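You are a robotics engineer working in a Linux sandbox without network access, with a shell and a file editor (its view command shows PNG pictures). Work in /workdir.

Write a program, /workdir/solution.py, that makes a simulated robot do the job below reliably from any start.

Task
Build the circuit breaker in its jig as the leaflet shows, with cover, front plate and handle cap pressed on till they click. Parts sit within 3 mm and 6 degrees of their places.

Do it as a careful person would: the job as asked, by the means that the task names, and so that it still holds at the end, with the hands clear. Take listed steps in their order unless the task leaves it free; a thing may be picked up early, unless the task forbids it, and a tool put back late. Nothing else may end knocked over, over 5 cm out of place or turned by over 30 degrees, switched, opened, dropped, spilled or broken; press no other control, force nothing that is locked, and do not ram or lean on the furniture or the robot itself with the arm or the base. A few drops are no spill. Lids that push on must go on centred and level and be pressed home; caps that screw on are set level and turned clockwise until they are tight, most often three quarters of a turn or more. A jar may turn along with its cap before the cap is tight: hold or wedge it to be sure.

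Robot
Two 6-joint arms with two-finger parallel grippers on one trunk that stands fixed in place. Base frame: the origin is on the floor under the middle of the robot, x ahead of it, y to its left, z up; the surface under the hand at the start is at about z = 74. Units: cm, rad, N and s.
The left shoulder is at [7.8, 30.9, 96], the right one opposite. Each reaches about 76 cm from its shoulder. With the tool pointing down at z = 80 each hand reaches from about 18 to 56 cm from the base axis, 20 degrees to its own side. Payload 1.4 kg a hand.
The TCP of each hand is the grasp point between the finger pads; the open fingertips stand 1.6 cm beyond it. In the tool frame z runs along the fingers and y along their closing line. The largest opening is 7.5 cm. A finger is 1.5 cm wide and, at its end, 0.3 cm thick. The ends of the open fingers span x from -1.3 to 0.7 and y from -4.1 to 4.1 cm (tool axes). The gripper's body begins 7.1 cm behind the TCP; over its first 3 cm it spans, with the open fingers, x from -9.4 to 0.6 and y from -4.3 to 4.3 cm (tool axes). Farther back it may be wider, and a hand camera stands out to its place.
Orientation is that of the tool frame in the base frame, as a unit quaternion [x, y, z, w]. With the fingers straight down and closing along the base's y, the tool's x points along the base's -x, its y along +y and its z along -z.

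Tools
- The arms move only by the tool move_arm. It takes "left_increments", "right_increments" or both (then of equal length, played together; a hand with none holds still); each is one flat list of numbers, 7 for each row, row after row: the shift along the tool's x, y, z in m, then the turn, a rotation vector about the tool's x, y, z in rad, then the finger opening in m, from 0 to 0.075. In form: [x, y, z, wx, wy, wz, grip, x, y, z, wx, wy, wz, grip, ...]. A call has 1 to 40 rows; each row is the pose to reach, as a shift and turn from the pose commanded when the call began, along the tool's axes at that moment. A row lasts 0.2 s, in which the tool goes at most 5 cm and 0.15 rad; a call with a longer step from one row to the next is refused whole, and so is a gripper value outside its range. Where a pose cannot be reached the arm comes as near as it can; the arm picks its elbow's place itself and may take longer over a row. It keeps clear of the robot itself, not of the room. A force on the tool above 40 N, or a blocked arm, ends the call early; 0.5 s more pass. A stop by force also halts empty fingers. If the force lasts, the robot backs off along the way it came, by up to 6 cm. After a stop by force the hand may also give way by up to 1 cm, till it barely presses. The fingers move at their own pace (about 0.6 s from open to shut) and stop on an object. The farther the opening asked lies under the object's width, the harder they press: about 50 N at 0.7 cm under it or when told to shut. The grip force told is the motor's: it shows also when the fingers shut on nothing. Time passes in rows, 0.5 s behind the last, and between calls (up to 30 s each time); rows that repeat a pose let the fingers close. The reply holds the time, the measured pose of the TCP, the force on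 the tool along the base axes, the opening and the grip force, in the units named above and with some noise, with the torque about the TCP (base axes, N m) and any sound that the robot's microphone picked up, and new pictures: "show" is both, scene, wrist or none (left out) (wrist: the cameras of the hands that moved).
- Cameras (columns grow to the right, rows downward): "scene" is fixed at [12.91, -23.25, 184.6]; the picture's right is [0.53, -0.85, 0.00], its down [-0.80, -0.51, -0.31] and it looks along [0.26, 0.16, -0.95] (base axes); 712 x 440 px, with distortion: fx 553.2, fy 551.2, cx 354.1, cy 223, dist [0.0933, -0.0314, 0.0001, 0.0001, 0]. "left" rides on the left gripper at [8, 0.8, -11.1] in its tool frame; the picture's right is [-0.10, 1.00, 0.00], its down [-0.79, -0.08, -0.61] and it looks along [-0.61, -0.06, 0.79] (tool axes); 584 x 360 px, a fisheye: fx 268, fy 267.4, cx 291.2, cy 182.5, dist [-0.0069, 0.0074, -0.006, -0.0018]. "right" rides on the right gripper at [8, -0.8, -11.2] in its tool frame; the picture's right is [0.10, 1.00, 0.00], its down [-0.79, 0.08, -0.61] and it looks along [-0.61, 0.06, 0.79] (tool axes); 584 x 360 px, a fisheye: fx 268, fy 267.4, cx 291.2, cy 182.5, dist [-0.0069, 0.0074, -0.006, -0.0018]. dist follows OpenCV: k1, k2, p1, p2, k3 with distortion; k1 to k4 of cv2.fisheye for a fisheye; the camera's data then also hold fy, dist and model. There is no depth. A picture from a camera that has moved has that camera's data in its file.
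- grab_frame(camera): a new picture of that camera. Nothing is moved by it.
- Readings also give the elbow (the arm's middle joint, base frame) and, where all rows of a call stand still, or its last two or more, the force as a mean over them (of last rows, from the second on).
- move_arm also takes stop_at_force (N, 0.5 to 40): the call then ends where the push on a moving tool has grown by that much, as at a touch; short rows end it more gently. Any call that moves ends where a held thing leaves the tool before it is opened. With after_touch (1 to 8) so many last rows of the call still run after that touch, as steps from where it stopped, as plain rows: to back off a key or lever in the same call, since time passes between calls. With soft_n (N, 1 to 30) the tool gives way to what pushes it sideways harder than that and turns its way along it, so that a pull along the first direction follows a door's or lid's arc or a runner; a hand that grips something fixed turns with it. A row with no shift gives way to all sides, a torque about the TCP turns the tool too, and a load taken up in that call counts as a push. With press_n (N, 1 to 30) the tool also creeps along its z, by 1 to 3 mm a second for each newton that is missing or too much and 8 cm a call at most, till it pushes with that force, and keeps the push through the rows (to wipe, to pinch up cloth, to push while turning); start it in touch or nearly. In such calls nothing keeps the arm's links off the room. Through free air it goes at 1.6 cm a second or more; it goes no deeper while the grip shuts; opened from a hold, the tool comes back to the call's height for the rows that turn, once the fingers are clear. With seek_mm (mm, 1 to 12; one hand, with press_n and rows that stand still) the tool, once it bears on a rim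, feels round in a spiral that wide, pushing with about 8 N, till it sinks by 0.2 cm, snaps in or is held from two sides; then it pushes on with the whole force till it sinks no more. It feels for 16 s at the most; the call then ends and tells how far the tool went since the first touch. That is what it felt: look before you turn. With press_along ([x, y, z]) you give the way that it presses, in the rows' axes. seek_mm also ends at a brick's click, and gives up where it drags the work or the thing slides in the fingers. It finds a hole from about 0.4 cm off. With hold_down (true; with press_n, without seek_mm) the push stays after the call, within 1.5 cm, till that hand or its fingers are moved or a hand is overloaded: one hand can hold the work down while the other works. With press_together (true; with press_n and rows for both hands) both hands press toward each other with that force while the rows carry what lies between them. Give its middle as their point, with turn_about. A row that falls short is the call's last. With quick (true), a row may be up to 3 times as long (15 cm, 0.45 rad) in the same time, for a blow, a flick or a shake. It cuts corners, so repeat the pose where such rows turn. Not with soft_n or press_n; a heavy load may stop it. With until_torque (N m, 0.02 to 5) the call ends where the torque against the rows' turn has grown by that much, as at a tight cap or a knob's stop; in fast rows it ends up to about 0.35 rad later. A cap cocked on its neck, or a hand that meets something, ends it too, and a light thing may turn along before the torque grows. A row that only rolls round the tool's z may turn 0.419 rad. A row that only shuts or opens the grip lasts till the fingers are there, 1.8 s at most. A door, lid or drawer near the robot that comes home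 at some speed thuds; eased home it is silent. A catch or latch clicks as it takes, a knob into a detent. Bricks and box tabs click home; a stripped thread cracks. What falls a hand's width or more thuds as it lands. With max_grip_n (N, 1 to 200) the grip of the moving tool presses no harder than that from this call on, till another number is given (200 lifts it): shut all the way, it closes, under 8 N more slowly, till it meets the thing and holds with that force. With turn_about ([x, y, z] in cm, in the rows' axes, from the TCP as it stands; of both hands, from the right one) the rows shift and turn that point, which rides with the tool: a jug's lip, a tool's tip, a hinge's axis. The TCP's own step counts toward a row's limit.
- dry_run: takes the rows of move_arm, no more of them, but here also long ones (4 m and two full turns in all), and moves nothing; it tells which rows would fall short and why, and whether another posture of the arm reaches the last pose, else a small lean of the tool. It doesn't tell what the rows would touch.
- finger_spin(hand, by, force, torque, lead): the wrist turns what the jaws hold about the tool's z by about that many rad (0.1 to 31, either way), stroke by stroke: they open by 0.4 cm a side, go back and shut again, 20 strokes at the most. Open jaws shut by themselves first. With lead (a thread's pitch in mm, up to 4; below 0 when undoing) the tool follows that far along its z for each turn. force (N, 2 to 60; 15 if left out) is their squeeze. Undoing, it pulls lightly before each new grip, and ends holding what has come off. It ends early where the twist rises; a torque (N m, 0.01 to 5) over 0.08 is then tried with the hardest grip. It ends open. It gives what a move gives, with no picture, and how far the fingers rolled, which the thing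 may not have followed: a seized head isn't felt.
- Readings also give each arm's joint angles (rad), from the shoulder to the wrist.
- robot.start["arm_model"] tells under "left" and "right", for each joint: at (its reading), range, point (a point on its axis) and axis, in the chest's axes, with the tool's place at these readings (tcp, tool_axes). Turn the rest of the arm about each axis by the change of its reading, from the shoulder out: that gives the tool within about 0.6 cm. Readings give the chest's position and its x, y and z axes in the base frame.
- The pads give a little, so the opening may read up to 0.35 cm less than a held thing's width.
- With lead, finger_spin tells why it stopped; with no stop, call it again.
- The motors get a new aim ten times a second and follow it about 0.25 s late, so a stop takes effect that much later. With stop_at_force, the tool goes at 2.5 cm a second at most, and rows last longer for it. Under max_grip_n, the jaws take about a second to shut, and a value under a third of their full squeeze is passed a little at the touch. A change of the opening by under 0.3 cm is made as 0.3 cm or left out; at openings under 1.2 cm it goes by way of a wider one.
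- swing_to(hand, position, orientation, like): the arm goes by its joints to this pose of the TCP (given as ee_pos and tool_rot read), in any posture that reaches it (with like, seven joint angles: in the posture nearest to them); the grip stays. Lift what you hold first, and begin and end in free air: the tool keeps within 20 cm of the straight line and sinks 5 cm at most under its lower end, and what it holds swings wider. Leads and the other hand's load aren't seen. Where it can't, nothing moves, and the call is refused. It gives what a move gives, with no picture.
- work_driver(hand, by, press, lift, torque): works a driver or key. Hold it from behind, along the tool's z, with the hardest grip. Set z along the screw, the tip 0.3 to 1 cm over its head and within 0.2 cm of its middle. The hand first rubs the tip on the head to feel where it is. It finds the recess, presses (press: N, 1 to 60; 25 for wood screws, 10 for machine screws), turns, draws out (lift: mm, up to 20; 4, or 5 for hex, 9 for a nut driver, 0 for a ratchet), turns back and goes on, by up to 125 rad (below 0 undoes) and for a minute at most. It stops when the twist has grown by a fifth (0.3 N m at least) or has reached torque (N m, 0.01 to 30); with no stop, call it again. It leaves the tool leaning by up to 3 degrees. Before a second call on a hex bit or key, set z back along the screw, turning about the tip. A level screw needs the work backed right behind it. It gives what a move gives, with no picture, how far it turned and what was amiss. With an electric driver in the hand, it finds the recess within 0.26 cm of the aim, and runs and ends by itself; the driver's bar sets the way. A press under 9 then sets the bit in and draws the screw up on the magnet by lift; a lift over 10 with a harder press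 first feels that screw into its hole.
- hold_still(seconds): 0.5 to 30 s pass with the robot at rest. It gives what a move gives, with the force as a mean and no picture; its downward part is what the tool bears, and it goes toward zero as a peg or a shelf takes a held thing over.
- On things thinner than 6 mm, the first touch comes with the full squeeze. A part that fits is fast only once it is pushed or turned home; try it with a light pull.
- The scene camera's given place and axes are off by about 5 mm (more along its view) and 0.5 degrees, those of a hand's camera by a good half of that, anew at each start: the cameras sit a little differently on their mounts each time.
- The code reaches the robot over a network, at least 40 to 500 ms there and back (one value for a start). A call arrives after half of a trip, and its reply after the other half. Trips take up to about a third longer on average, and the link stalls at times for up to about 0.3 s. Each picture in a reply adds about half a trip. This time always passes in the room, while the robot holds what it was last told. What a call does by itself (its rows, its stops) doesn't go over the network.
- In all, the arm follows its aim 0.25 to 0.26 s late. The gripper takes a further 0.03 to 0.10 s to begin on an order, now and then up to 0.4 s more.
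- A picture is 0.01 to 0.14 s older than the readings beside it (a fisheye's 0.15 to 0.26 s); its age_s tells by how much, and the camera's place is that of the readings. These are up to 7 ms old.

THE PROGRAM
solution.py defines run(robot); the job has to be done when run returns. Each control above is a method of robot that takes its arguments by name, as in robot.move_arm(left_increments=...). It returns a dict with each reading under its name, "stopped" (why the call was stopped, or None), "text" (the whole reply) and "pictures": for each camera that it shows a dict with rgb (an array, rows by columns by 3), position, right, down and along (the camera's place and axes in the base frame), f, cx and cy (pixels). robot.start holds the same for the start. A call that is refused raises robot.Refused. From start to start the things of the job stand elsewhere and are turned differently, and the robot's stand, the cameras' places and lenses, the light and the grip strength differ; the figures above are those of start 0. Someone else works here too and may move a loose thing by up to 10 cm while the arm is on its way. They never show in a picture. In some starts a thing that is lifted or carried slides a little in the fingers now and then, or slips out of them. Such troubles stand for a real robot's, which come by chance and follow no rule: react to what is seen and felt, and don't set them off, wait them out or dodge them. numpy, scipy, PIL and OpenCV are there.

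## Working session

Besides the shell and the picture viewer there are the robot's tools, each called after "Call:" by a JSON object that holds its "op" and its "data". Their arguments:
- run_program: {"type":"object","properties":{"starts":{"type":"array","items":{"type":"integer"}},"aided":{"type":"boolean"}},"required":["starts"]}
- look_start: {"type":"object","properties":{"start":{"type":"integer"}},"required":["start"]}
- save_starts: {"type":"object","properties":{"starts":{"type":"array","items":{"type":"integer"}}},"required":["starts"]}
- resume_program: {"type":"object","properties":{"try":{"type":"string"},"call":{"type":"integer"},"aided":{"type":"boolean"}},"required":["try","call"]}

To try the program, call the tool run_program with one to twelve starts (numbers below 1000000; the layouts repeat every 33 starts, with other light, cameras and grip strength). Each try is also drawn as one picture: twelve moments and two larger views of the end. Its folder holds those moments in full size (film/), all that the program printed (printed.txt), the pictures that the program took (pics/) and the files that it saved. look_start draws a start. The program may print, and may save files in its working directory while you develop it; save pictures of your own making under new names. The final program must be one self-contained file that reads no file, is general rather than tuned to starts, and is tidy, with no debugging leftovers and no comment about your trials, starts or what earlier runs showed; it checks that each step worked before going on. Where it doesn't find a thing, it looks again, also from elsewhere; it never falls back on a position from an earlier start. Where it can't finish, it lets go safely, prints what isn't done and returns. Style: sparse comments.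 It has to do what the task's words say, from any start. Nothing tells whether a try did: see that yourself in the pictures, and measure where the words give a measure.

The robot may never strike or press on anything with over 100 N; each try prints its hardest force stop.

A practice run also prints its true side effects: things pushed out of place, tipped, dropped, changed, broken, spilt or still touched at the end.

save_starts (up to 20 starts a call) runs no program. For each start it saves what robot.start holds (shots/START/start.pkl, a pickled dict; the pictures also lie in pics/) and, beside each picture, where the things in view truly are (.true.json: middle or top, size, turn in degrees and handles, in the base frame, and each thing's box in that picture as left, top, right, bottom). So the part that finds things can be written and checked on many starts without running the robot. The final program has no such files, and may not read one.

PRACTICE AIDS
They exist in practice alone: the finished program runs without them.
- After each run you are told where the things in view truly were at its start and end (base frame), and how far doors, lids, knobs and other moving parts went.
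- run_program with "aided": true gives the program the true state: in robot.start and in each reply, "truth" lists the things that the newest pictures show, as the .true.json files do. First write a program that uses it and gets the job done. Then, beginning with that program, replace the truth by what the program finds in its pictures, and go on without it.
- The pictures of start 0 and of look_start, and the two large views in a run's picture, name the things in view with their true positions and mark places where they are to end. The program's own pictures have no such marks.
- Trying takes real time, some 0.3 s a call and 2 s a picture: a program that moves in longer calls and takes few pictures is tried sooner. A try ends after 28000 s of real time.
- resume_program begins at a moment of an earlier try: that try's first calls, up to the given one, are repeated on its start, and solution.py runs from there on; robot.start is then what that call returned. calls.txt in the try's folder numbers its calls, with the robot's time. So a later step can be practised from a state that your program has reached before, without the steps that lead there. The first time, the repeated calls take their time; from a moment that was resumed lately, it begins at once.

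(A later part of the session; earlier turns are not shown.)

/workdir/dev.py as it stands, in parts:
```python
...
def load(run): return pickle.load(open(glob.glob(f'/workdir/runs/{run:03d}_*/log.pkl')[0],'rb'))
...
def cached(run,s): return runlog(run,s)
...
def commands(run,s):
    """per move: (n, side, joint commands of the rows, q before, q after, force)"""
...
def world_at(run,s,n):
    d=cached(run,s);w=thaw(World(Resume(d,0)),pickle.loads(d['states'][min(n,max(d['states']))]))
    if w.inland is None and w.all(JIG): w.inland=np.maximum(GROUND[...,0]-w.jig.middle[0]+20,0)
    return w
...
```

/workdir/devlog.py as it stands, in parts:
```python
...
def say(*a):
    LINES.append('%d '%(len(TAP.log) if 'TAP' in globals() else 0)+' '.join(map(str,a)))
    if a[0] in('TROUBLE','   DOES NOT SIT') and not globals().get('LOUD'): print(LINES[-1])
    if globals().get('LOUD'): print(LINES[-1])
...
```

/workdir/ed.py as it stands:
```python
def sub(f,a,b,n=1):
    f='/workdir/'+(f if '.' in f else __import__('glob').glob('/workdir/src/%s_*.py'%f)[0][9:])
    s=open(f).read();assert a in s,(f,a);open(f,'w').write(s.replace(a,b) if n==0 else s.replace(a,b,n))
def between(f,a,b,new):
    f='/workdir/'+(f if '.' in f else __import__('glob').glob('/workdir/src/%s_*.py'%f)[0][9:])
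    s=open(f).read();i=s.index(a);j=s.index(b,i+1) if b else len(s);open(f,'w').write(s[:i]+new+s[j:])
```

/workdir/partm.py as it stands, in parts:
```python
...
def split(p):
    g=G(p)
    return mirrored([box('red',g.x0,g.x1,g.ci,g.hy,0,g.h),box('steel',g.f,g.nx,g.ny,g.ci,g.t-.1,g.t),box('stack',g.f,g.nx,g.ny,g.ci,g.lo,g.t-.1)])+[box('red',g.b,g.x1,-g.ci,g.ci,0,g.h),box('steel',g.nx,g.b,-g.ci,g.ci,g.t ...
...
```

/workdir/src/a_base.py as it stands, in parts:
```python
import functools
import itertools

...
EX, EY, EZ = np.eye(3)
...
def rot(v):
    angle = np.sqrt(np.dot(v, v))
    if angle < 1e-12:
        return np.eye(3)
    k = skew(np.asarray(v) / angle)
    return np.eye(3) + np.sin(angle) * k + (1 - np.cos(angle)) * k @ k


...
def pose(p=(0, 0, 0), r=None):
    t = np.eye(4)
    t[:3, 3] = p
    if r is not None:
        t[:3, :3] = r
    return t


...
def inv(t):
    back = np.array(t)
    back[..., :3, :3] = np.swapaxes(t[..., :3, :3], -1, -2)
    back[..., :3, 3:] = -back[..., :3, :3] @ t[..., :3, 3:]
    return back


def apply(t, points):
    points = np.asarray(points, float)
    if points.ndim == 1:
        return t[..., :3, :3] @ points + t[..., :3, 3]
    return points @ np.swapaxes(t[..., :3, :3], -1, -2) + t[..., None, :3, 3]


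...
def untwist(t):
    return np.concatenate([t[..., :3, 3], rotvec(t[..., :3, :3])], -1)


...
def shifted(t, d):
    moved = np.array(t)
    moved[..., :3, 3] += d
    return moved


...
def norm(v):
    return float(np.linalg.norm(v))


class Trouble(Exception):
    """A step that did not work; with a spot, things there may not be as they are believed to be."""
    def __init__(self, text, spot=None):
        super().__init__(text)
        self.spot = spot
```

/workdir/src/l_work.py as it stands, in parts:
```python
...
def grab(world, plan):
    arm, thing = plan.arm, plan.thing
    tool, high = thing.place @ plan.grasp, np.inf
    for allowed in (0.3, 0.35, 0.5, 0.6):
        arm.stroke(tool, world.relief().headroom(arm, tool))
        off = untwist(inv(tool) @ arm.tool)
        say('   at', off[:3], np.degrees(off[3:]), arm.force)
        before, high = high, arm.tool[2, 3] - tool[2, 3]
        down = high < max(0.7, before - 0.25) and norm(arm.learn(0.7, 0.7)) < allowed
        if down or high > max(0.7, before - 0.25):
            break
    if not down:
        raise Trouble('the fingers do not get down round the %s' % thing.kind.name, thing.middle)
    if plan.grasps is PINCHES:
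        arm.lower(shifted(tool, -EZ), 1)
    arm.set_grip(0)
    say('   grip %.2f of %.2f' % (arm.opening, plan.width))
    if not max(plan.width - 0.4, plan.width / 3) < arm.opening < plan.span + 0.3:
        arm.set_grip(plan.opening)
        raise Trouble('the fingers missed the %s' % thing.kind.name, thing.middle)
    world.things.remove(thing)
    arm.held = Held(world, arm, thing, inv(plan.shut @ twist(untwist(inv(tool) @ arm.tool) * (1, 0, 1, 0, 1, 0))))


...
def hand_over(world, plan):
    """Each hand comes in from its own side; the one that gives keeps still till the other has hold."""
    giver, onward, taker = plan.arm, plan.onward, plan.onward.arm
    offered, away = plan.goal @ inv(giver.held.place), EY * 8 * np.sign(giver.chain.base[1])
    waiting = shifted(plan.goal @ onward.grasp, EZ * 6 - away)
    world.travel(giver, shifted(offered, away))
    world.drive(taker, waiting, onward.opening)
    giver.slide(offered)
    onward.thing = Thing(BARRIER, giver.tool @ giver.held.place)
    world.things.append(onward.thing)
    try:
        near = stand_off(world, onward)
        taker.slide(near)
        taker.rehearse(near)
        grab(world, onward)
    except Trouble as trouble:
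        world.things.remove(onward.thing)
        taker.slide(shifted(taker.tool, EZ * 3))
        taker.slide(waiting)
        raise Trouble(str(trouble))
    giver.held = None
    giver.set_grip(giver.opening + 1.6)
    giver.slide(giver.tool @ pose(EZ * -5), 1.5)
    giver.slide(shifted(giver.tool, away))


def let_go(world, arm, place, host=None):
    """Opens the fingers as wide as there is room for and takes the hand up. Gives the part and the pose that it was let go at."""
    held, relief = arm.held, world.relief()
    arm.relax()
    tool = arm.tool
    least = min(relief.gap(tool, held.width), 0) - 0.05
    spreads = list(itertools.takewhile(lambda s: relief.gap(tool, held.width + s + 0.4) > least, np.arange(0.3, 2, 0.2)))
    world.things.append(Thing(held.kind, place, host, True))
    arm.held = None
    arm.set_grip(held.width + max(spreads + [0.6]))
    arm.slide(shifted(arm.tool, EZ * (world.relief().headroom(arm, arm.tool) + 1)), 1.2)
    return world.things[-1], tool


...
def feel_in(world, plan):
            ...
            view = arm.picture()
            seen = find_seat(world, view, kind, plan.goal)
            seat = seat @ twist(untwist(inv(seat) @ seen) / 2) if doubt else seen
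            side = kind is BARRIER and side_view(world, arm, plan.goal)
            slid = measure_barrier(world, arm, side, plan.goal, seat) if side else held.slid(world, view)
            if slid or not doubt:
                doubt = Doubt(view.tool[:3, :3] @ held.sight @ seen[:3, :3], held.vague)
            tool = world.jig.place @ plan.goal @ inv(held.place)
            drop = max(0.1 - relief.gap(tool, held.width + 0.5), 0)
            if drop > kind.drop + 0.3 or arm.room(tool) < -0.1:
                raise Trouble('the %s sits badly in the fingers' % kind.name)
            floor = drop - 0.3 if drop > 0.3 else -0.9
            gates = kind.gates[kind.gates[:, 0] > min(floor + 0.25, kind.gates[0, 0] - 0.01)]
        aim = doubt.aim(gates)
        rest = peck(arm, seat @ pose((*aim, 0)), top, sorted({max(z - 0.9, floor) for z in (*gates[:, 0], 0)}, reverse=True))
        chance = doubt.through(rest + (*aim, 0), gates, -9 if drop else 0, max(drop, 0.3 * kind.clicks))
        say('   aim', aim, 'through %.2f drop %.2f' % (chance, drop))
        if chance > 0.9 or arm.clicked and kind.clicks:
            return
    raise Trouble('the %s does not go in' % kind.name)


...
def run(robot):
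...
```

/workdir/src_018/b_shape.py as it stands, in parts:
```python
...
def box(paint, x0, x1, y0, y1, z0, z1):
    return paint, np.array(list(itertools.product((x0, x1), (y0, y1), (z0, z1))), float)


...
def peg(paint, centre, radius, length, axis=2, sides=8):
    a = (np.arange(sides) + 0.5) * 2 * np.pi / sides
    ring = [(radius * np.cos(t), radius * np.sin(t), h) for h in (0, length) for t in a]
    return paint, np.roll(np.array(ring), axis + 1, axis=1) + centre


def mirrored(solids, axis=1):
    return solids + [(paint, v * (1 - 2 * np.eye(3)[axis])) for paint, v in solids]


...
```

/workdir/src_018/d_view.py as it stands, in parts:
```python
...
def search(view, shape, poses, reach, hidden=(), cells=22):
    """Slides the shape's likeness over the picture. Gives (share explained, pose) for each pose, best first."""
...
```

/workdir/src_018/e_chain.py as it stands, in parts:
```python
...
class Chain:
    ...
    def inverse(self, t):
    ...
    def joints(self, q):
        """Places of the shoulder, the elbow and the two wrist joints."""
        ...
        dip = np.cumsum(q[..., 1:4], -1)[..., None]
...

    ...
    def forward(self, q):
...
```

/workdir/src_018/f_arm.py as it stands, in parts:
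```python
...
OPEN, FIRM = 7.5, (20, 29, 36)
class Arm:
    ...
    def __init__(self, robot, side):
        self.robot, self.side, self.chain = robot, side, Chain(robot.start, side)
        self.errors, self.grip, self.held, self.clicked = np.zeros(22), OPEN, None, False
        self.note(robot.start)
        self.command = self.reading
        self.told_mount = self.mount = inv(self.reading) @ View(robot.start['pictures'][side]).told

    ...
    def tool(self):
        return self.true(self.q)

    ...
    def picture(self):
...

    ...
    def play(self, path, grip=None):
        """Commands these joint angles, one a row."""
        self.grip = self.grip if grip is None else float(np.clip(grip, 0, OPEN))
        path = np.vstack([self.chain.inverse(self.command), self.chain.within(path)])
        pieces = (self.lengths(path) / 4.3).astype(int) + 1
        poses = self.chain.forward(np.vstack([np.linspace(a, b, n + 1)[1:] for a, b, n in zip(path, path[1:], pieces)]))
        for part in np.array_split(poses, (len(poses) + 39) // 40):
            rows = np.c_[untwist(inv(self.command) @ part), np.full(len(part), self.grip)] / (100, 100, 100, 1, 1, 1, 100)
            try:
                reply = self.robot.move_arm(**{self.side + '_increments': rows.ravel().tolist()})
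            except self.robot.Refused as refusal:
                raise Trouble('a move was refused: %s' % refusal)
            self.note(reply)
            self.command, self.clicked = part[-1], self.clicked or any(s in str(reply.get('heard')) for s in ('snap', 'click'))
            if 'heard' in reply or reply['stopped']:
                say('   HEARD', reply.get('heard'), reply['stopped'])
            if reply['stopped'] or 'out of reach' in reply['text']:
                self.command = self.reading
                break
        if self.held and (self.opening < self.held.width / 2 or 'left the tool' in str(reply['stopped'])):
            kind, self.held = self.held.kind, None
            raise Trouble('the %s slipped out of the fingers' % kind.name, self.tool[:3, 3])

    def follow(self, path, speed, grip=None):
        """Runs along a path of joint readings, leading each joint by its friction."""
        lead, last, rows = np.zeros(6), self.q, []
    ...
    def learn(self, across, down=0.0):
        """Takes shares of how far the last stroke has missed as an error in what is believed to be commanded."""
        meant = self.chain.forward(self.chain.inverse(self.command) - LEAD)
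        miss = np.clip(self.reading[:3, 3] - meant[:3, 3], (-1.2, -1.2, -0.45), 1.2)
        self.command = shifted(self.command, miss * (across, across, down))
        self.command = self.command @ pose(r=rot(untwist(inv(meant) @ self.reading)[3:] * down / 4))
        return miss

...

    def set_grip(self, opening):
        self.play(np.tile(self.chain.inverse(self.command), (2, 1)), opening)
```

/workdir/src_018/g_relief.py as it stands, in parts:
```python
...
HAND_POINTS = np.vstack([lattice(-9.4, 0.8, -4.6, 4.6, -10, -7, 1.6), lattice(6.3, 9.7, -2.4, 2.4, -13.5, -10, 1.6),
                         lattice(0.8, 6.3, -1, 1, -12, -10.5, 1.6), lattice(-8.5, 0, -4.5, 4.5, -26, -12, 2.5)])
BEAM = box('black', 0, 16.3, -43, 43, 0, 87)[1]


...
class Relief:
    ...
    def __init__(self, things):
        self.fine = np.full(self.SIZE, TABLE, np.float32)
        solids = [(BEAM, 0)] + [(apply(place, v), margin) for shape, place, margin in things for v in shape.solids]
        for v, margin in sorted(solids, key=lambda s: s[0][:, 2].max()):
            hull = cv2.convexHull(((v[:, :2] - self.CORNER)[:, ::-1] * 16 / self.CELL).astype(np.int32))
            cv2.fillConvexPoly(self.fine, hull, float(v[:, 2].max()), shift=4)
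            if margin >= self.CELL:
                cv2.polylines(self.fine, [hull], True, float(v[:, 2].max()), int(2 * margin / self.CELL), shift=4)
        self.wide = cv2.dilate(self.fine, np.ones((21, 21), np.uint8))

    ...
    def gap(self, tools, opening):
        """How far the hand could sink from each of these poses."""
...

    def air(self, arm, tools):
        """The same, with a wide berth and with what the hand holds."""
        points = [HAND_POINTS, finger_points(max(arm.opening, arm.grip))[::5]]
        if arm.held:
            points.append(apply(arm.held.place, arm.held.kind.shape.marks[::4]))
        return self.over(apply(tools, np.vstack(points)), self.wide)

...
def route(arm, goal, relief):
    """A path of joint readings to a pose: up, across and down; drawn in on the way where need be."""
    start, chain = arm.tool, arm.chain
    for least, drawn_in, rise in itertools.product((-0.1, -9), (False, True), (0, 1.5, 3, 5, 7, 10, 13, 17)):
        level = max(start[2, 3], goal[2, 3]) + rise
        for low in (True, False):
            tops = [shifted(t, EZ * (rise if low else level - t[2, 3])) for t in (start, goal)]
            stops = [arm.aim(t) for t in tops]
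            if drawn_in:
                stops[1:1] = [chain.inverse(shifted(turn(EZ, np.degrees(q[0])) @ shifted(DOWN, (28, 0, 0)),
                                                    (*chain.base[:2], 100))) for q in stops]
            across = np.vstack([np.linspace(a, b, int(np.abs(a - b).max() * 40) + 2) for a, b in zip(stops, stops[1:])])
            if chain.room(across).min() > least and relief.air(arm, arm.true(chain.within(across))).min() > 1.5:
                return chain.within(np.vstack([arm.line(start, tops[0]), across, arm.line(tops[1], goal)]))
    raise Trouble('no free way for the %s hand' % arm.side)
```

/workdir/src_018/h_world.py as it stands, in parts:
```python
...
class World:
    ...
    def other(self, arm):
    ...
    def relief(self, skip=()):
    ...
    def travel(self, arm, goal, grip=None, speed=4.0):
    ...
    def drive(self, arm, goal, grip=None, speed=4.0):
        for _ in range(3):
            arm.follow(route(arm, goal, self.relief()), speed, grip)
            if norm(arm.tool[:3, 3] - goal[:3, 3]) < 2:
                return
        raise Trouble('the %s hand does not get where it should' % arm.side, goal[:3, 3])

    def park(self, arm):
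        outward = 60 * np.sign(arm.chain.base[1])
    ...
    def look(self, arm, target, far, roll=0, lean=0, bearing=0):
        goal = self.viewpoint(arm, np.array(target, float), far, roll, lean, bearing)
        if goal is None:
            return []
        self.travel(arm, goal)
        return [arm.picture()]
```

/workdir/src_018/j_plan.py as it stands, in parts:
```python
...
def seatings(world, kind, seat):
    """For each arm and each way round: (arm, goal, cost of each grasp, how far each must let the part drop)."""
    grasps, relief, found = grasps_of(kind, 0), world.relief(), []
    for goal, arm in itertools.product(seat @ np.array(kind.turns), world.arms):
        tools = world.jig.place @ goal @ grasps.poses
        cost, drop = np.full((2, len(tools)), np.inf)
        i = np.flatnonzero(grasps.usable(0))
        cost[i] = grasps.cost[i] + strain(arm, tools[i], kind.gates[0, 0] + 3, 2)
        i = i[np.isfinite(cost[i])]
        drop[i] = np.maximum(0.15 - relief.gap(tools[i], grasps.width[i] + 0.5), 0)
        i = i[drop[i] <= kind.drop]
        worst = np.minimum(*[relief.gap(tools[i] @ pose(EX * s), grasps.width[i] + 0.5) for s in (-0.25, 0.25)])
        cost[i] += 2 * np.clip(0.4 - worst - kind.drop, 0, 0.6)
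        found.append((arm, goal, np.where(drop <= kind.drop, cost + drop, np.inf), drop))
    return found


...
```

View /workdir/runs/019_start4/film.png

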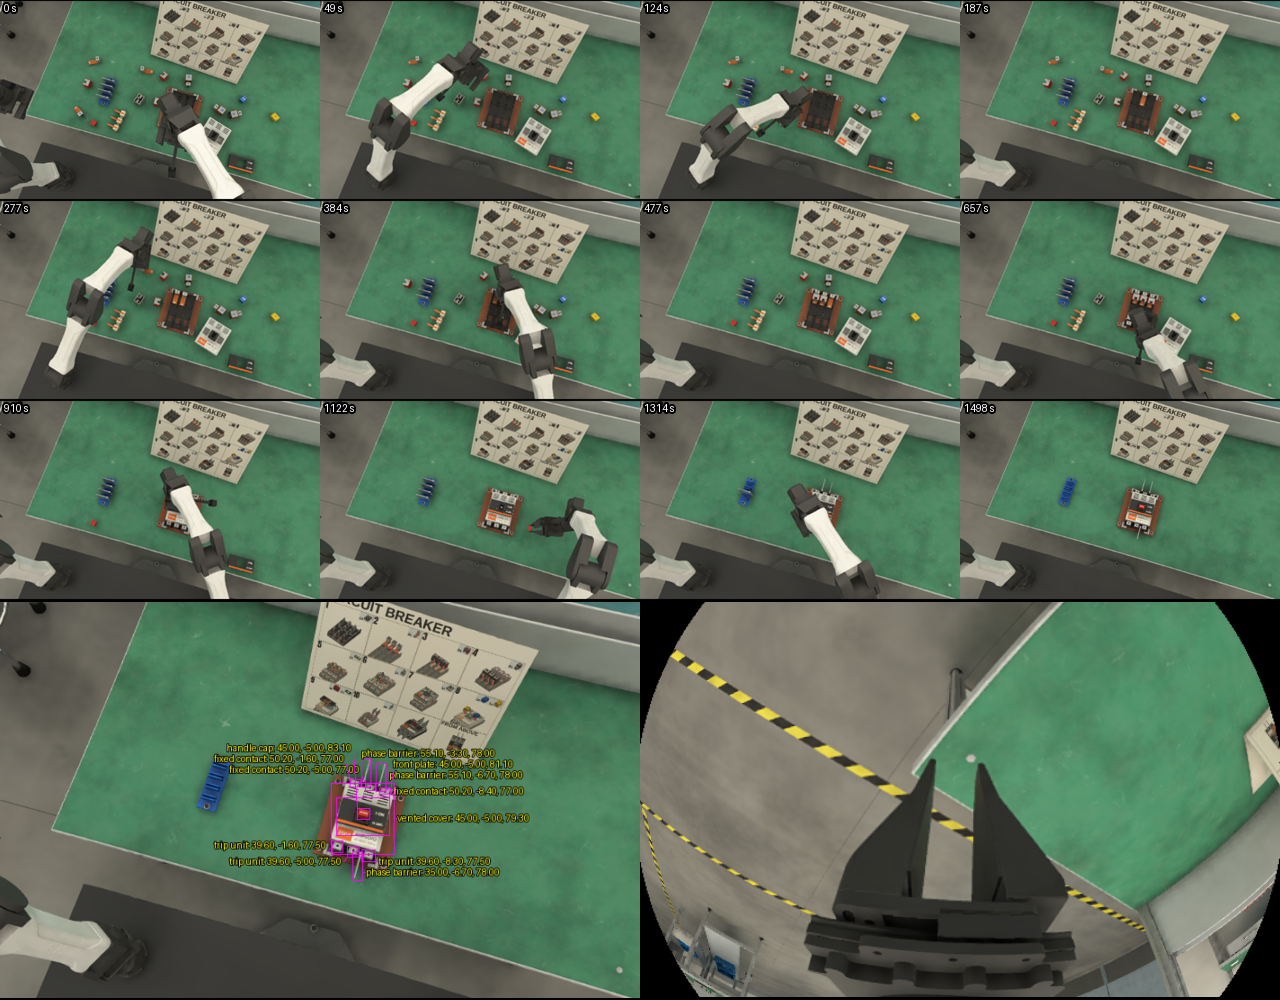

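```bash
cd /workdir && grep -v -E "  aim " runs/019_start11/say.txt | awk '($1>=56 && $1<=80) || ($1>=160 && $1<=178)' | cut -c1-150; echo; grep -v -E "  aim " runs/019_start28/say.txt | awk '$1>=72 && $1<=95' | cut -c1-150; ./py <<'E'
w=world_at(19,12,522);a=w.arms[0]
P=apply(a.reading,HAND_POINTS);lo,hi=BEAM.min(0),BEAM.max(0)
dist=np.linalg.norm(P-np.clip(P,lo,hi),axis=1);i=dist.argmin();print(dist.min(),P[i],HAND_POINTS[i],a.q,a.chain.joints(a.q))
import collections
for f in sorted(glob.glob('runs/01[5-9]_start*/log.pkl')):
    d=pickle.load(open(f,'rb'));c=collections.Counter(re.search(r'\(row \d+: ([^;]*)',l)[1] for _,_,r in d['log'] for l in r['text'].split('\n') if 'out of reach' in l)
    if c: print(f,dict(c))
E
```

```text
56    at [-0.07 -0.17 -0.01] [ 0.19 -0.05  0.33] [1.4 0.4 1.2]
57    grip 1.42 of 1.48
58    held 0.58 [-0.28  0.08  0.07] [ 0.01 -0.13 -0.07] bias 0.40
60    rehearsed [-0.1   0.09 -0.45]
61    still 0.93 of 0.93
62    down [-0.1  -0.01 -0.08] [-0.8  1.5  4.5]
65 MARK fixed contact 0
65 fixed contact [5.16 3.4  1.31] fixe [46.  6.] Rx30/30=4.5
68    rehearsed [0.1  0.22 0.41]
69    sight 0.92+0.80 [-0.06  0.08  0.39] -0.8
70    at [-0.05 -0.01 -0.  ] [ 0.15 -0.19  0.11] [-0.5 -0.3  0.7]
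71    grip 1.42 of 1.48
72    held 0.60 [ 0.12 -0.08 -0.24] [0.04 0.08 0.16] bias 0.32
74    rehearsed [-0.04 -0.23 -0.45]
75    jig 0.79 975 [0.15 0.03 0.12] [ 0.31 -0.14 -0.18]
75    still 0.85 of 0.85
75 TROUBLE the fixed contact sits badly in the fingers
75 MARK fixed contact 1
77    rehearsed [-0.14  0.18  0.08]
78    still 0.89 of 0.89
79    down [0.05 0.03 0.15] [-1.   0.4  4.2]
160 MARK splitter pack 0
160 splitter pack [4.7 3.4 1.8] spli [38.  8.] Rx10/10d0.3=2.7
163    rehearsed [0.22 0.09 0.3 ]
164    sight 0.94+0.92 [-0.02  0.08  0.3 ] 0.4
165    at [ 0.09  0.02 -0.1 ] [-0.31 -0.17 -0.24] [ 0.7 -0.4  1.1]
166    grip 0.00 of 2.58
167 TROUBLE the fingers missed the splitter pack
167 MARK splitter pack 1
174    still there? contact crossbar [49.93 -1.82 75.25] 1.98
174    still there? handle cap [33.83 17.45 74.65] 1.95
174    still there? splitter pack [38.08  8.13 75.97] -2.44
174    looked again; missing []
174 splitter pack [4.7 3.4 1.8] spli [48. 10.] Lx10/10>[40.  0.]=4.7
176    rehearsed [ 0.05 -0.04  0.23]
177    sight 0.82+0.94 [-0.02 -0.45  0.03] -0.7
178    at [-0.2  -0.03 -0.05] [-0.02 -0.24 -0.08] [0.4 0.4 0.6]

73    rehearsed [ 0.01  0.01 -0.11]
74    still 0.91 of 0.91
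75    down [-0.06 -0.04  0.07] [ 1.2 -0.8  5.2]
78 MARK fixed contact 0
78 fixed contact [5.16 3.4  1.31] fixe [40.  5.] Rx35/35=4.6
81    rehearsed [0.12 0.12 0.33]
82    sight 1.12+0.76 [0.08 0.1  0.33] 0.6
83    at [0.05 0.   0.05] [ 0.   -0.05 -0.05] [-0.5 -1.   1.6]
84    grip 1.43 of 1.48
85    held 0.89 [ 0.12 -0.09 -0.24] [0.04 0.04 0.26] bias 0.28
88    rehearsed [-0.17 -0.1  -0.42]
89    jig 0.82 1010 [0.01 0.   0.13] [ 0.44 -0.25 -0.13]
89    still 0.78 of 0.78
89 TROUBLE the fixed contact sits badly in the fingers
89 MARK fixed contact 1
91    rehearsed [0.01 0.07 0.13]
92    still 0.90 of 0.90
93    down [-0.03 -0.06  0.2 ] [-1.8 -2.9  3.7]
5.928695520983297 [13.93 30.29 92.93] [  9.7   2.4 -10. ] [-0.18 -1.77  2.28  0.86  0.01 -0.04] [[  7.96  29.63  96.  ]
 [  2.93  30.55 121.9 ]
 [ 24.55  26.59 109.52]
 [ 26.    26.32 102.27]]
runs/016_start48/log.pkl {"the arm can't take that pose from this posture": 1}
runs/018_start13/log.pkl {'the arm would meet the other arm': 93}
runs/018_start5/log.pkl {'the arm would meet the other arm': 24}
runs/019_start12/log.pkl {"the arm would meet the robot's body": 21}
```

```bash
cd /workdir && ./py <<'E'
d=cached(19,11)
for n in list(range(541,551)):
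    name,kw,r=d['log'][n-1];w=world_at(19,11,n);a=w.arms[1]
    print(n,name,{k:(np.reshape(v,(-1,7))[-1].round(4),len(v)//7) if isinstance(v,list) else v for k,v in kw.items()},r.get('stopped'),r.get('right_ee_pos'),a.command[:3,3],r.get('right_wrist_force'),[l[:190] for l in r['text'].split('\n') if 'reach' in l])
# drift of belief against pure composition
for s in (4,11,12,28):
    C=commands(19,s);out=[]
    for n,h,Q,q0,q1,f in C[::25]:
        a=[a for a in world_at(19,s,n).arms if a.side==h][0];t=a.chain.forward(Q[-1])
        out.append('%d%s:%.1f/%.1f'%(n,h[0],norm((a.command-t)[:3,3]),np.degrees(norm(untwist(inv(t)@a.command)[3:]))))
    print(s,*out)
E
```

```text
541 grab_frame {'camera': 'right'} None None [ 49.11 -20.36  82.12] None []
542 move_arm {'right_increments': (array([-0., -0.,  0.,  0., -0.,  0.,  0.]), 15)} None [49.11, -20.21, 83.82] [ 49.14 -20.38  82.13] [-0.8, 1.4, 13.5] []
543 move_arm {'right_increments': (array([-0.,  0.,  0.,  0.,  0.,  0.,  0.]), 15)} None [49.1, -20.19, 83.84] [ 49.13 -20.38  82.13] [-0.4, 2.0, 10.6] []
544 move_arm {'right_increments': (array([ 0.11,  0.12, -0.06, -0.62, -0.03, -1.71,  0.  ]), 19)} None [39.46, -8.97, 84.61] [36.9  -8.76 83.75] [0.6, -0.1, 0.9] []
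545 move_arm {'right_increments': (array([-0.  , -0.  , -0.01,  0.02, -0.01,  0.  ,  0.  ]), 2)} None [39.34, -8.99, 84.53] [37.09 -8.62 84.6 ] [0.5, -0.2, -0.8] []
546 move_arm {'right_increments': (array([ 0.  , -0.  , -0.  ,  0.  ,  0.01, -0.  ,  0.  ]), 2)} None [39.36, -9.03, 84.52] [37.18 -8.76 84.59] [-0.4, 0.7, -0.4] []
547 move_arm {'right_increments': (array([-0.  ,  0.  ,  0.  , -0.1 , -0.01, -0.26,  0.  ]), 7)} None [39.67, -9.04, 84.71] [37.05 -8.65 84.62] [1.5, -0.3, -0.5] []
548 move_arm {'right_increments': (array([-0.  , -0.  ,  0.  ,  0.01, -0.  ,  0.01,  0.  ]), 2)} None [39.6, -8.94, 84.7] [37.21 -8.54 84.62] [1.2, 1.0, -1.3] []
549 move_arm {'right_increments': (array([ 0.  , -0.  , -0.  ,  0.  ,  0.01,  0.  ,  0.  ]), 2)} None [39.61, -8.95, 84.6] [37.26 -8.62 84.61] [1.8, 1.5, -0.3] []
550 move_arm {'right_increments': (array([-0.01,  0.  ,  0.  ,  0.91,  0.02,  2.46,  0.  ]), 25)} None [38.5, -8.2, 84.25] [36.39 -7.93 84.69] [3.1, 1.9, -1.0] []
4 1l:0.0/0.0 45l:0.1/0.1 77l:0.1/0.1 109l:0.1/0.2 142r:0.2/0.3 175r:0.3/0.3 208r:0.2/0.2 241r:0.2/0.2 276l:0.3/0.3 308r:0.2/0.3 341r:0.1/0.3 376r:0.1/0.2 411l:0.2/0.2 442r:0.1/0.2 477l:0.2/0.2 513l:0.0/0.0 554r:0.2/0.2
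11 1l:0.0/0.0 45r:0.3/0.2 77r:0.2/0.1 111r:0.5/0.4 144r:0.3/0.3 178l:0.3/0.1 211l:0.3/0.3 244r:0.2/0.2 277r:0.3/0.4 311r:0.2/0.3 344r:0.2/0.3 379r:0.3/0.6 414r:0.2/0.4 448r:0.2/0.4 482r:0.4/0.4 515r:0.3/0.3 547r:2.2/0.3
12 1l:0.0/0.0 44r:0.1/0.1 77l:0.2/0.1 110r:0.2/0.1 144r:0.1/0.1 177r:0.3/0.3 213l:0.2/0.2 250r:0.3/0.2 284r:0.0/0.1 317r:0.4/0.4 349r:0.2/0.1 382r:0.2/0.1 417r:0.1/0.1 450r:0.1/0.1 479r:0.1/0.1 509r:0.1/0.1 538l:4.7/23.1
28 1l:0.0/0.0 45r:0.1/0.1 77l:0.1/0.2 110r:0.2/0.1 142r:0.2/0.1 174r:0.1/0.0 207r:0.1/0.1 239r:0.2/0.1 273r:0.3/0.1 307r:0.1/0.1 340r:0.3/0.2 373r:0.2/0.1 406r:0.2/0.1 441r:0.2/0.2 473r:0.2/0.1 503r:0.2/0.1 534l:0.1/0.2 565r:0.3/0.3 597r:0.3/0.3 629l:0.2/0.2 667r:0.1/0.2
```

```bash
cd /workdir && python3 - <<'E'
from ed import *
sub('f',"""        self.errors, self.grip, self.held, self.clicked = np.zeros(22), OPEN, None, False
""","""        self.errors, self.trim, self.grip, self.held, self.clicked = np.zeros(22), np.zeros(3), OPEN, None, False
""")
sub('f','''"""Commands these joint angles, one a row."""''','''"""Commands these joint angles, one a row. Gives whether all rows were run."""''')
sub('f',"""            if reply['stopped'] or 'out of reach' in reply['text']:
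                self.command = self.reading
                break
""","""            cut_short = reply['stopped'] or 'out of reach' in reply['text']
            if cut_short:
                self.command, self.trim = self.reading, np.zeros(3)
                break
""")
sub('f',"""self.tool[:3, 3])

    def follow(""","""self.tool[:3, 3])
        return not cut_short

    def follow(""")
sub('f',"""        self.command = shifted(self.command, miss * (across, across, down))
        self.command = self.command @ pose(r=rot(untwist(inv(meant) @ self.reading)[3:] * down / 4))
""","""        trim = np.clip(self.trim + miss * (across, across, down), -0.8, 0.8)
        self.command = shifted(self.command, trim - self.trim) @ pose(r=rot(untwist(inv(meant) @ self.reading)[3:] * down / 4))
        self.trim = trim
""")
sub('f',"""    def set_grip(self, opening):
        self.play(np.tile(self.chain.inverse(self.command), (2, 1)), opening)""","""    def set_grip(self, opening):
        for _ in range(3):
            if self.play(np.tile(self.chain.inverse(self.command), (2, 1)), opening):
                break

    def release(self, opening):
        \"\"\"Opens the fingers, but does not leave them wedged between other things.\"\"\"
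        self.held, shut = None, self.opening
        self.set_grip(opening)
        if self.opening < self.grip - 0.2:
            say('   WEDGED', self.opening, self.grip)
            self.set_grip((self.opening + shut) / 2)""")
sub('l',"""        arm.set_grip(plan.opening)
        raise Trouble('the fingers missed""","""        arm.release(plan.opening)
        raise Trouble('the fingers missed""")
sub('l',"""    least = min(relief.gap(tool, held.width), 0) - 0.05
""","""    least = min(relief.gap(tool, held.width + 0.4), 0.35) - 0.05
""")
sub('l',"""    arm.held = None
    arm.set_grip(held.width + max(spreads + [0.6]))
""","""    arm.release(held.width + max(spreads + [0.6]))
""")
sub('l',"""    giver.held = None
    giver.set_grip(giver.opening + 1.6)
""","""    giver.release(giver.opening + 1.6)
""")
sub('g',"""BEAM = box('black', 0, 16.3, -43, 43, 0, 87)[1]
""","""TRUNK = [v for _, v in [box('black', 0, 16.3, -43, 43, 0, 87)] + mirrored([peg('black', (6, 30, 0), 9, 101)])]
""")
sub('g',"solids = [(BEAM, 0)] + [","solids = [(v, 0) for v in TRUNK] + [")
sub('g',"""    def air(self, arm, tools):""","""    def holding(self, tools, width):
        \"\"\"The same for fingers that hold a part and have to let go of it.\"\"\"
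        return np.minimum(self.gap(tools, np.maximum(width - 0.2, 0)), self.gap(tools, width + 0.5))

    def air(self, arm, tools):""")
sub('j',"0.15 - relief.gap(tools[i], grasps.width[i] + 0.5), 0)","0.15 - relief.holding(tools[i], grasps.width[i]), 0)")
sub('j',"relief.gap(tools[i] @ pose(EX * s), grasps.width[i] + 0.5)","relief.holding(tools[i] @ pose(EX * s), grasps.width[i])")
sub('l',"0.1 - relief.gap(tool, held.width + 0.5), 0)","0.1 - relief.holding(tool, held.width), 0)")
sub('l',"if chance > 0.9 or arm.clicked","if chance > max(0.9 - 0.1 * attempt, 0.5) or arm.clicked")
sub('h',"""            if norm(arm.tool[:3, 3] - goal[:3, 3]) < 2:
                return
""","""            if norm(arm.tool[:3, 3] - goal[:3, 3]) < 2:
                return
            if norm(arm.force) < 7:
                arm.command, arm.trim = arm.reading, np.zeros(3)
""")
sub('h',"""        if goal is None:
            return []
        self.travel(arm, goal)
        return [arm.picture()]""","""        if goal is None:
            return []
        self.park(self.other(arm))
        with contextlib.suppress(OutOfReach):
            self.drive(arm, goal)
        return [arm.picture()]""")
sub('h',"raise Trouble('the %s hand does not get","raise OutOfReach('the %s hand does not get")
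sub('g',"raise Trouble('no free way","raise OutOfReach('no free way")
sub('a',"import functools\n","import contextlib\nimport functools\n")
sub('a',"        self.spot = spot\n","        self.spot = spot\n\n\nclass OutOfReach(Trouble):\n    pass\n")
E
grep -n "BEAM" src/*.py *.py | grep -v solution; cat t6.py; cat src/i_find.py
```

```text
from dev import *
KINDS={k.name:k for k in ORDER+[JIG,RACK,LEAFLET]}
class R0:
    def __init__(s,n): s.start=start(n)
def stocked(n):
    w=World(R0(n));d=pickle.load(open(f'stock/{n}.pkl','rb'))
    w.things=[Thing(KINDS[k],p) for k,p in d['things']]
    for t in w.all(BARRIER): t.host=w.all(RACK)[0];t.local=inv(t.host.place)@t.local
    for a,(e,m) in zip(w.arms,d['arms']): a.errors,a.mount=e,m
    return w
def show(w,p):
    if not np.isfinite(p.cost): return 'NONE@%s/%d'%(p.thing.middle[:2].round(),heading(p.thing.place))
    g=p.grasp;a=p.thing.place@g;b=(w.all(JIG)[0].place@p.goal if p.drop is not None else p.goal)@g
    return '%s%s%.0f/%.0f%s=%.1f'%(p.arm.side[0].upper(),'xy'[int(abs(g[1,1])>.5)],tilt(a@DOWN),tilt(b@DOWN),'>'+'~'*int(p.span>p.width)+p.thing.kind.name[:2] if p.drop is None else 'd%.1f'%p.drop if p.drop>0 else '',p.cost)
def settled(k,t):
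    r=k.rests[rest_of(k,t)];return shifted(turn(EZ,heading(t@inv(r)))@r,(t[0,3],t[1,3],74))
def dry(w,kinds=ORDER):
    jig=w.all(JIG)[0];out=[]
    for kind in kinds:
        o=[]
        for seat in kind.seats:
            for _ in range(5):
                loose=[t for t in w.all(kind) if t.host is not jig]
                if not loose: break
                try: p=plan_move(w,loose,seat)
                except Trouble as e: o.append(str(e));p=Plan(np.inf,loose[0])
                o.append(show(w,p));w.things.remove(p.thing)
                if p.drop is None and np.isfinite(p.cost): w.things.append(Thing(p.thing.kind,settled(p.thing.kind,p.goal)))
                else: w.things.append(Thing(kind,seat,jig));break
        out.append(kind.name[:4]+' '+' '.join(o))
    return out
def one(n):
    w=stocked(n);t0=time.time();o=dry(w);print(n,w.all(JIG)[0].middle[:2].round(),round(time.time()-t0),'s',' | '.join(o));sys.stdout.flush()
if __name__=='__main__':
    from multiprocessing import Pool
    Pool(2).map(one,[int(a) for a in sys.argv[1:]] or [int(f[6:-4]) for f in sorted(glob.glob('stock/*.pkl'))],1)


# ---------------------------------------------------------------- finding things

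SURVEY = {'right': [(30, -48), (54, -46), (58, -20), (31, -18)], 'left': [(31, 10), (58, 10), (54, 36), (30, 36)]}


def grounded(view, shape, t, rest=np.eye(4)):
    """The place on the table, on the same line of sight."""
    eye, middle = view.place[:3, 3], apply(t, shape.centre)
    level = turn(EZ, heading(t @ inv(rest))) @ rest
    height = TABLE + apply(rest, shape.centre)[2]
    return shifted(level, eye + (middle - eye) * (height - eye[2]) / (middle[2] - eye[2]) - apply(level, shape.centre))


def find_mount(arm, views):
    """Corrects the camera's place on the hand from the outline of the fingers."""
    shifts = []
    for view in views:
        view.place = arm.told_mount
        fit = Fit(view, [(hand(round(view.opening, 1), 'black'), np.eye(4))], 0, np.r_[[0.3] * 3, [0.006] * 3],
                  (10, 8, 6, 4, 3, 2), pose(view.place[:3, 3]))
        shifts.append(untwist(fit.place))
    arm.mount = inv(twist(np.median(shifts, 0))) @ arm.told_mount


def sight_jig(world, view, near, reach):
    view.arm.locate(view)
    hidden = world.scene(view, world.things)
    near = grounded(view, JIG.shape, search(view, JIG.shape, [near], reach, hidden)[0][1])
    near = search(view, JIG.shape, [shifted(near, EZ * z) @ turn(EZ, a) for a in (-8, 0, 8) for z in (-2, 0, 2)], 2, hidden)[0][1]
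    fit = Fit(view, [(JIG.shape, near)] + hidden, 0, (2, 2, 2, 0.08, 0.08, 0.08), (8, 6, 4, 3, 2, 2))
    if fit.score > 0.6 and fit.seen > 300:
        if not world.all(JIG):
            world.things.append(Thing(JIG, grounded(view, JIG.shape, fit.place)))
        world.sightings.append(Sighting(view, world.jig, fit))
        world.solve(6)
        return True


def find_jig(world, views):
    found = []
    for view in views:
        view.arm.locate(view)
        for x, y in itertools.product((38, 54), (-28, -12, 4)):
            score, t = search(view, JIG.shape, [pose((x, y, TABLE))], 10, world.scene(view))[0]
            found.append((score, view, grounded(view, JIG.shape, t)))
    return any(sight_jig(world, view, t, 3) for _, view, t in sorted(found, key=lambda f: -f[0])[:4])


def survey(world):
    """Pictures of the whole table, and of the jig from several sides to learn the errors of the arms."""
    views = []
    for arm in world.arms[::-1]:
        mine = [v for x, y in SURVEY[arm.side] for v in world.look(arm, (x, y, TABLE), 31)]
        find_mount(arm, mine)
        if not world.all(JIG) and not find_jig(world, mine):
            mine += [v for y in (-30, -10, 10) for v in world.look(arm, (46, y, TABLE), 36, 30)]
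            if not find_jig(world, mine):
                raise Trouble('the jig is not to be seen')
        jig = world.jig
        for far, roll, lean in ((28, 0, 0), (24, 80, 0), (22, 0, 20), (24, -80, 0)):
            for view in world.look(arm, jig.middle, far, roll, lean):
                sight_jig(world, view, jig.place, 7)
                mine.append(view)
        views += mine
    return views


CELL = 0.25
GROUND = np.stack(np.meshgrid(np.arange(16, 90, CELL), np.arange(-76, 60, CELL), [TABLE], indexing='ij'), -1)[:, :, 0]


def clutter(world, views, height):
    """For each spot of the table, the share of the views in which something unknown shows there in place of the mat."""
    mat, other, points = np.zeros(GROUND.shape[:2]), np.zeros(GROUND.shape[:2]), GROUND + (0, 0, height)
    for view in views:
        view.arm.locate(view)
        eye, (h, w) = view.place[:3, 3], view.rgb.shape[:2]
        coarse = np.stack(np.meshgrid(np.arange(0, w, 3), np.arange(0, h, 3)), -1)
        known = (cast(world.scene(view), eye, view.rays(coarse))[3] >= 0).reshape(coarse.shape[:2])
        known = cv2.dilate(known.astype(np.uint8), np.ones((3, 3), np.uint8))
        uv, far = view.pixels(points).reshape(*mat.shape, 2), np.linalg.norm(points - eye, axis=2)
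        weight = (view.inside(uv) & (far < 52) & (view.sample(uv / 3, known) == 0)) * (30 / far) ** 4
        r, g, b = np.moveaxis(view.sample(uv) + 6, -1, 0)
        green = (g > 1.28 * r) & (g > 1.08 * b) & (g < 1.6 * b) & (g > 45)
        mat, other = mat + weight * green, other + weight * ~green
    return (other / (mat + other + 0.02)).astype(np.float32), (mat / (mat + other + 0.02)).astype(np.float32)


def find_leaflet(world, views):
    other, mat = clutter(world, views, 0.3)
    u, v = np.meshgrid(np.arange(-52, 53) * CELL, np.arange(-100, 101) * CELL, indexing='ij')
    found = []
    for angle in np.radians(np.arange(-24, 25, 1.0)):
        x, y = u * np.cos(angle) + v * np.sin(angle), np.abs(v * np.cos(angle) - u * np.sin(angle))
        mask = (np.abs(x) < 2) * (y < 21) * np.sign(x) + (x > 0) * (x < 2) * (np.abs(y - 21.3) < 2) * np.sign(21.3 - y) * 3
        match = cv2.matchTemplate(other - mat, mask.astype(np.float32), cv2.TM_CCORR) / np.abs(mask).sum()
        i, j = np.unravel_index(match.argmax(), match.shape)
        found.append((match[i, j], pose(GROUND[i + 52, j + 100], rot(EZ * angle))))
    score, place = max(found, key=lambda f: f[0])
    if score > 0.45:
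        world.things.append(Thing(LEAFLET, place))


def inland(mat):
    """How far each spot lies within the outline of the mat."""
    table = np.zeros(mat.shape, np.uint8)
    plain = cv2.erode((mat > 0.7).astype(np.uint8), np.ones((5, 5), np.uint8))
    pieces = cv2.findContours(plain, cv2.RETR_EXTERNAL, cv2.CHAIN_APPROX_SIMPLE)[0]
    if pieces:
        least = max(map(cv2.contourArea, pieces)) / 10
        cv2.fillConvexPoly(table, cv2.convexHull(np.vstack([p for p in pieces if cv2.contourArea(p) >= least])), 1)
    return cv2.distanceTransform(table, cv2.DIST_L2, 3) * CELL


def blobs(world, views, margin=0.7):
    """Spots on the mat where something stands that is not known yet."""
    other, mat = clutter(world, views, 0.5)
    within = inland(mat)
    other = np.maximum(other * (within > 1), 0.8 * clutter(world, views, 4)[0] * (within > 4))
    for leaflet in world.all(LEAFLET):
        x, y, _ = np.moveaxis(apply(inv(leaflet.place), GROUND), -1, 0)
        other *= (x < -margin) | (np.abs(y) > 22.3 + margin)
    smooth, wide, spots = cv2.GaussianBlur(other, (0, 0), 3), cv2.GaussianBlur(other, (0, 0), 8), []
    smooth += wide
    while len(spots) < 60 and smooth.max() > 0.45:
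        i, j = np.unravel_index(smooth.argmax(), smooth.shape)
        spots.append(GROUND[i, j])
        cv2.circle(smooth, (int(j), int(i)), int(12 + 30 * max(wide[i, j] - 0.6, 0)), 0, -1)
    return spots


def clearest(world, views, point, radius, skip=()):
    probes = point + np.array([(0, 0, 0), (1, 0, 0), (-1, 0, 0), (0, 1, 0), (0, -1, 0)]) * radius * 0.7
    ranks = []
    for view in views:
        eye = view.place[:3, 3]
        far = np.linalg.norm(probes - eye, axis=1)
        clear = view.inside(view.pixels(probes)) & (far < 56)
        if clear.any():
            clear &= cast(world.scene(view, skip), eye, (probes - eye) / far[:, None])[0] > far - 0.5
        ranks.append(clear.mean() ** 2 * 20 / far[0] * (clear.mean() > 0.5))
    return [views[i] for i in np.argsort(ranks)[::-1] if ranks[i] > 0]


def shows(view, paint, point, radius):
    steps = np.linspace(-radius, radius, 41) * view.focal[0] / norm(point - view.place[:3, 3])
    seen = hues(view.sample(view.pixels(point) + np.stack(np.meshgrid(steps, steps), -1)))
    return (np.minimum(misfit(seen, paint, 0), misfit(seen, paint, 1)) < 0.8).mean() * 4 * radius ** 2 > 0.5


def judge(world, thing, views, reach=0.7, skip=()):
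    """How well the views agree with a thing, by colours and by edges, and each view's fit."""
    shape, scores, fits = thing.kind.shape, [], []
    for view in views:
        hidden = world.scene(view, [thing, *skip])
        likeness, guess = search(view, shape, [thing.place], reach, hidden)[0]
        fit = Fit(view, [(shape, thing.place)] + hidden, 0, (0.6, 0.6, 0.15, 0.008, 0.008, 0.15), (4, 3, 2, 2), guess=guess)
        scores.append(likeness + fit.score)
        fits.append(fit)
    return np.mean(scores), fits


def recognise(world, views, kind, spot, reach, rests, skip=()):
    """The best reading of what stands at a spot as a thing of this kind: (score, thing, sightings)."""
    shape, best, tried = kind.shape, (0, None, []), []
    views = clearest(world, views, spot + EZ * 1.5, shape.radius, skip)[:3]
    if not any(shows(view, kind.marker, spot + EZ * 1.5, shape.radius + reach / 2) for view in views):
        return best
    for view, rest in itertools.product(views[:2], rests):
        poses = [turn(EZ, a) @ rest for a in range(0, 360, 15)]
        poses = [shifted(t, spot - apply(t, shape.centre) * (1, 1, 0)) for t in poses]
        found = search(view, shape, poses, reach, world.scene(view, skip))
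        for likeness, t in found[:6]:
            t = grounded(view, shape, t, rest)
            if likeness > max(found[0][0] - 0.2, best[0] - 1.25, 0.1) and not any(alike(kind, t, u, 1.2, 0.4) for u in tried):
                tried.append(t)
                thing = Thing(kind, t)
                thing.local = grounded(view, shape, judge(world, thing, [view], 0.3, skip)[1][0].place, rest)
                score, fits = judge(world, thing, views, 1.0, skip)
                if score > best[0]:
                    best = score, thing, [Sighting(v, thing, f) for v, f in zip(views, fits) if f.score > 0.5]
        if not tried and rest is rests[-1]:
            break
    return best


def alike(kind, a, b, length, angle):
    steps = untwist(inv(a) @ b @ np.array(kind.turns))
    return ((np.linalg.norm(steps[:, :3], axis=1) < length) & (np.linalg.norm(steps[:, 3:], axis=1) < angle)).any()


def observe(world, view, things, farthest=36):
    """Adds what the view tells about these things to the calibration."""
    view.arm.locate(view)
    for thing in things:
        if norm(thing.middle - view.place[:3, 3]) < farthest and view.inside(view.pixels(thing.middle))[0]:
            fit = world.fit(view, thing)
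            if fit.score > 0.6 and fit.seen > 12:
                world.sightings.append(Sighting(view, thing, fit))


def footprint(thing):
    return cv2.convexHull(apply(thing.place, thing.kind.shape.points)[:, :2].astype(np.float32))


def overlap(a, b):
    return cv2.intersectConvexConvex(footprint(a), footprint(b))[0] > 0.25 * min(cv2.contourArea(footprint(t)) for t in (a, b))


def missing(world):
    held = [arm.held.kind for arm in world.arms if arm.held]
    return [k for k in [RACK] + ORDER if len(world.all(k)) + held.count(k) < k.count]


def detect(world, views, fallen=False):
    """Finds the things that are still missing in these views."""
    for least in (1.2, 1.0, 0.85):
        kinds = [k for k in missing(world) if k is not BARRIER or fallen]
        if not kinds:
            return
        found = []
        for spot, kind in itertools.product(blobs(world, views), kinds):
            rests = kind.rests if fallen or kind is CAP else kind.rests[:1]
            found.append(recognise(world, views, FULL_RACK if kind is RACK else kind, spot, 1.5 + kind.shape.radius * 0.4, rests))
        for score, thing, sightings in sorted(found, key=lambda f: -f[0]):
            if thing and thing.kind is FULL_RACK:
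                thing.kind = RACK
            if score > least and thing.kind in missing(world) and not any(
                    overlap(thing, t) for t in world.things if t.kind is not LEAFLET):
                world.things.append(thing)
                world.sightings += sightings
                if thing.kind is RACK:
                    slots = turn(EZ, 180 * (abs(heading(thing.place)) > 90))
                    world.things += [Thing(BARRIER, slots @ seat, thing) for seat in RACK.seats]
        world.solve(3)


def take_stock(world):
    views = survey(world)
    find_leaflet(world, views)
    detect(world, views)
    for _ in range(2):
        world.sightings = [s for s in world.sightings if s.thing.kind is JIG]
        for view in views:
            observe(world, view, [t for t in world.things if t.kind not in (JIG, LEAFLET) and not t.host])
        world.solve(3)
    world.inland = inland(clutter(world, views, 0)[1])
    return views
```

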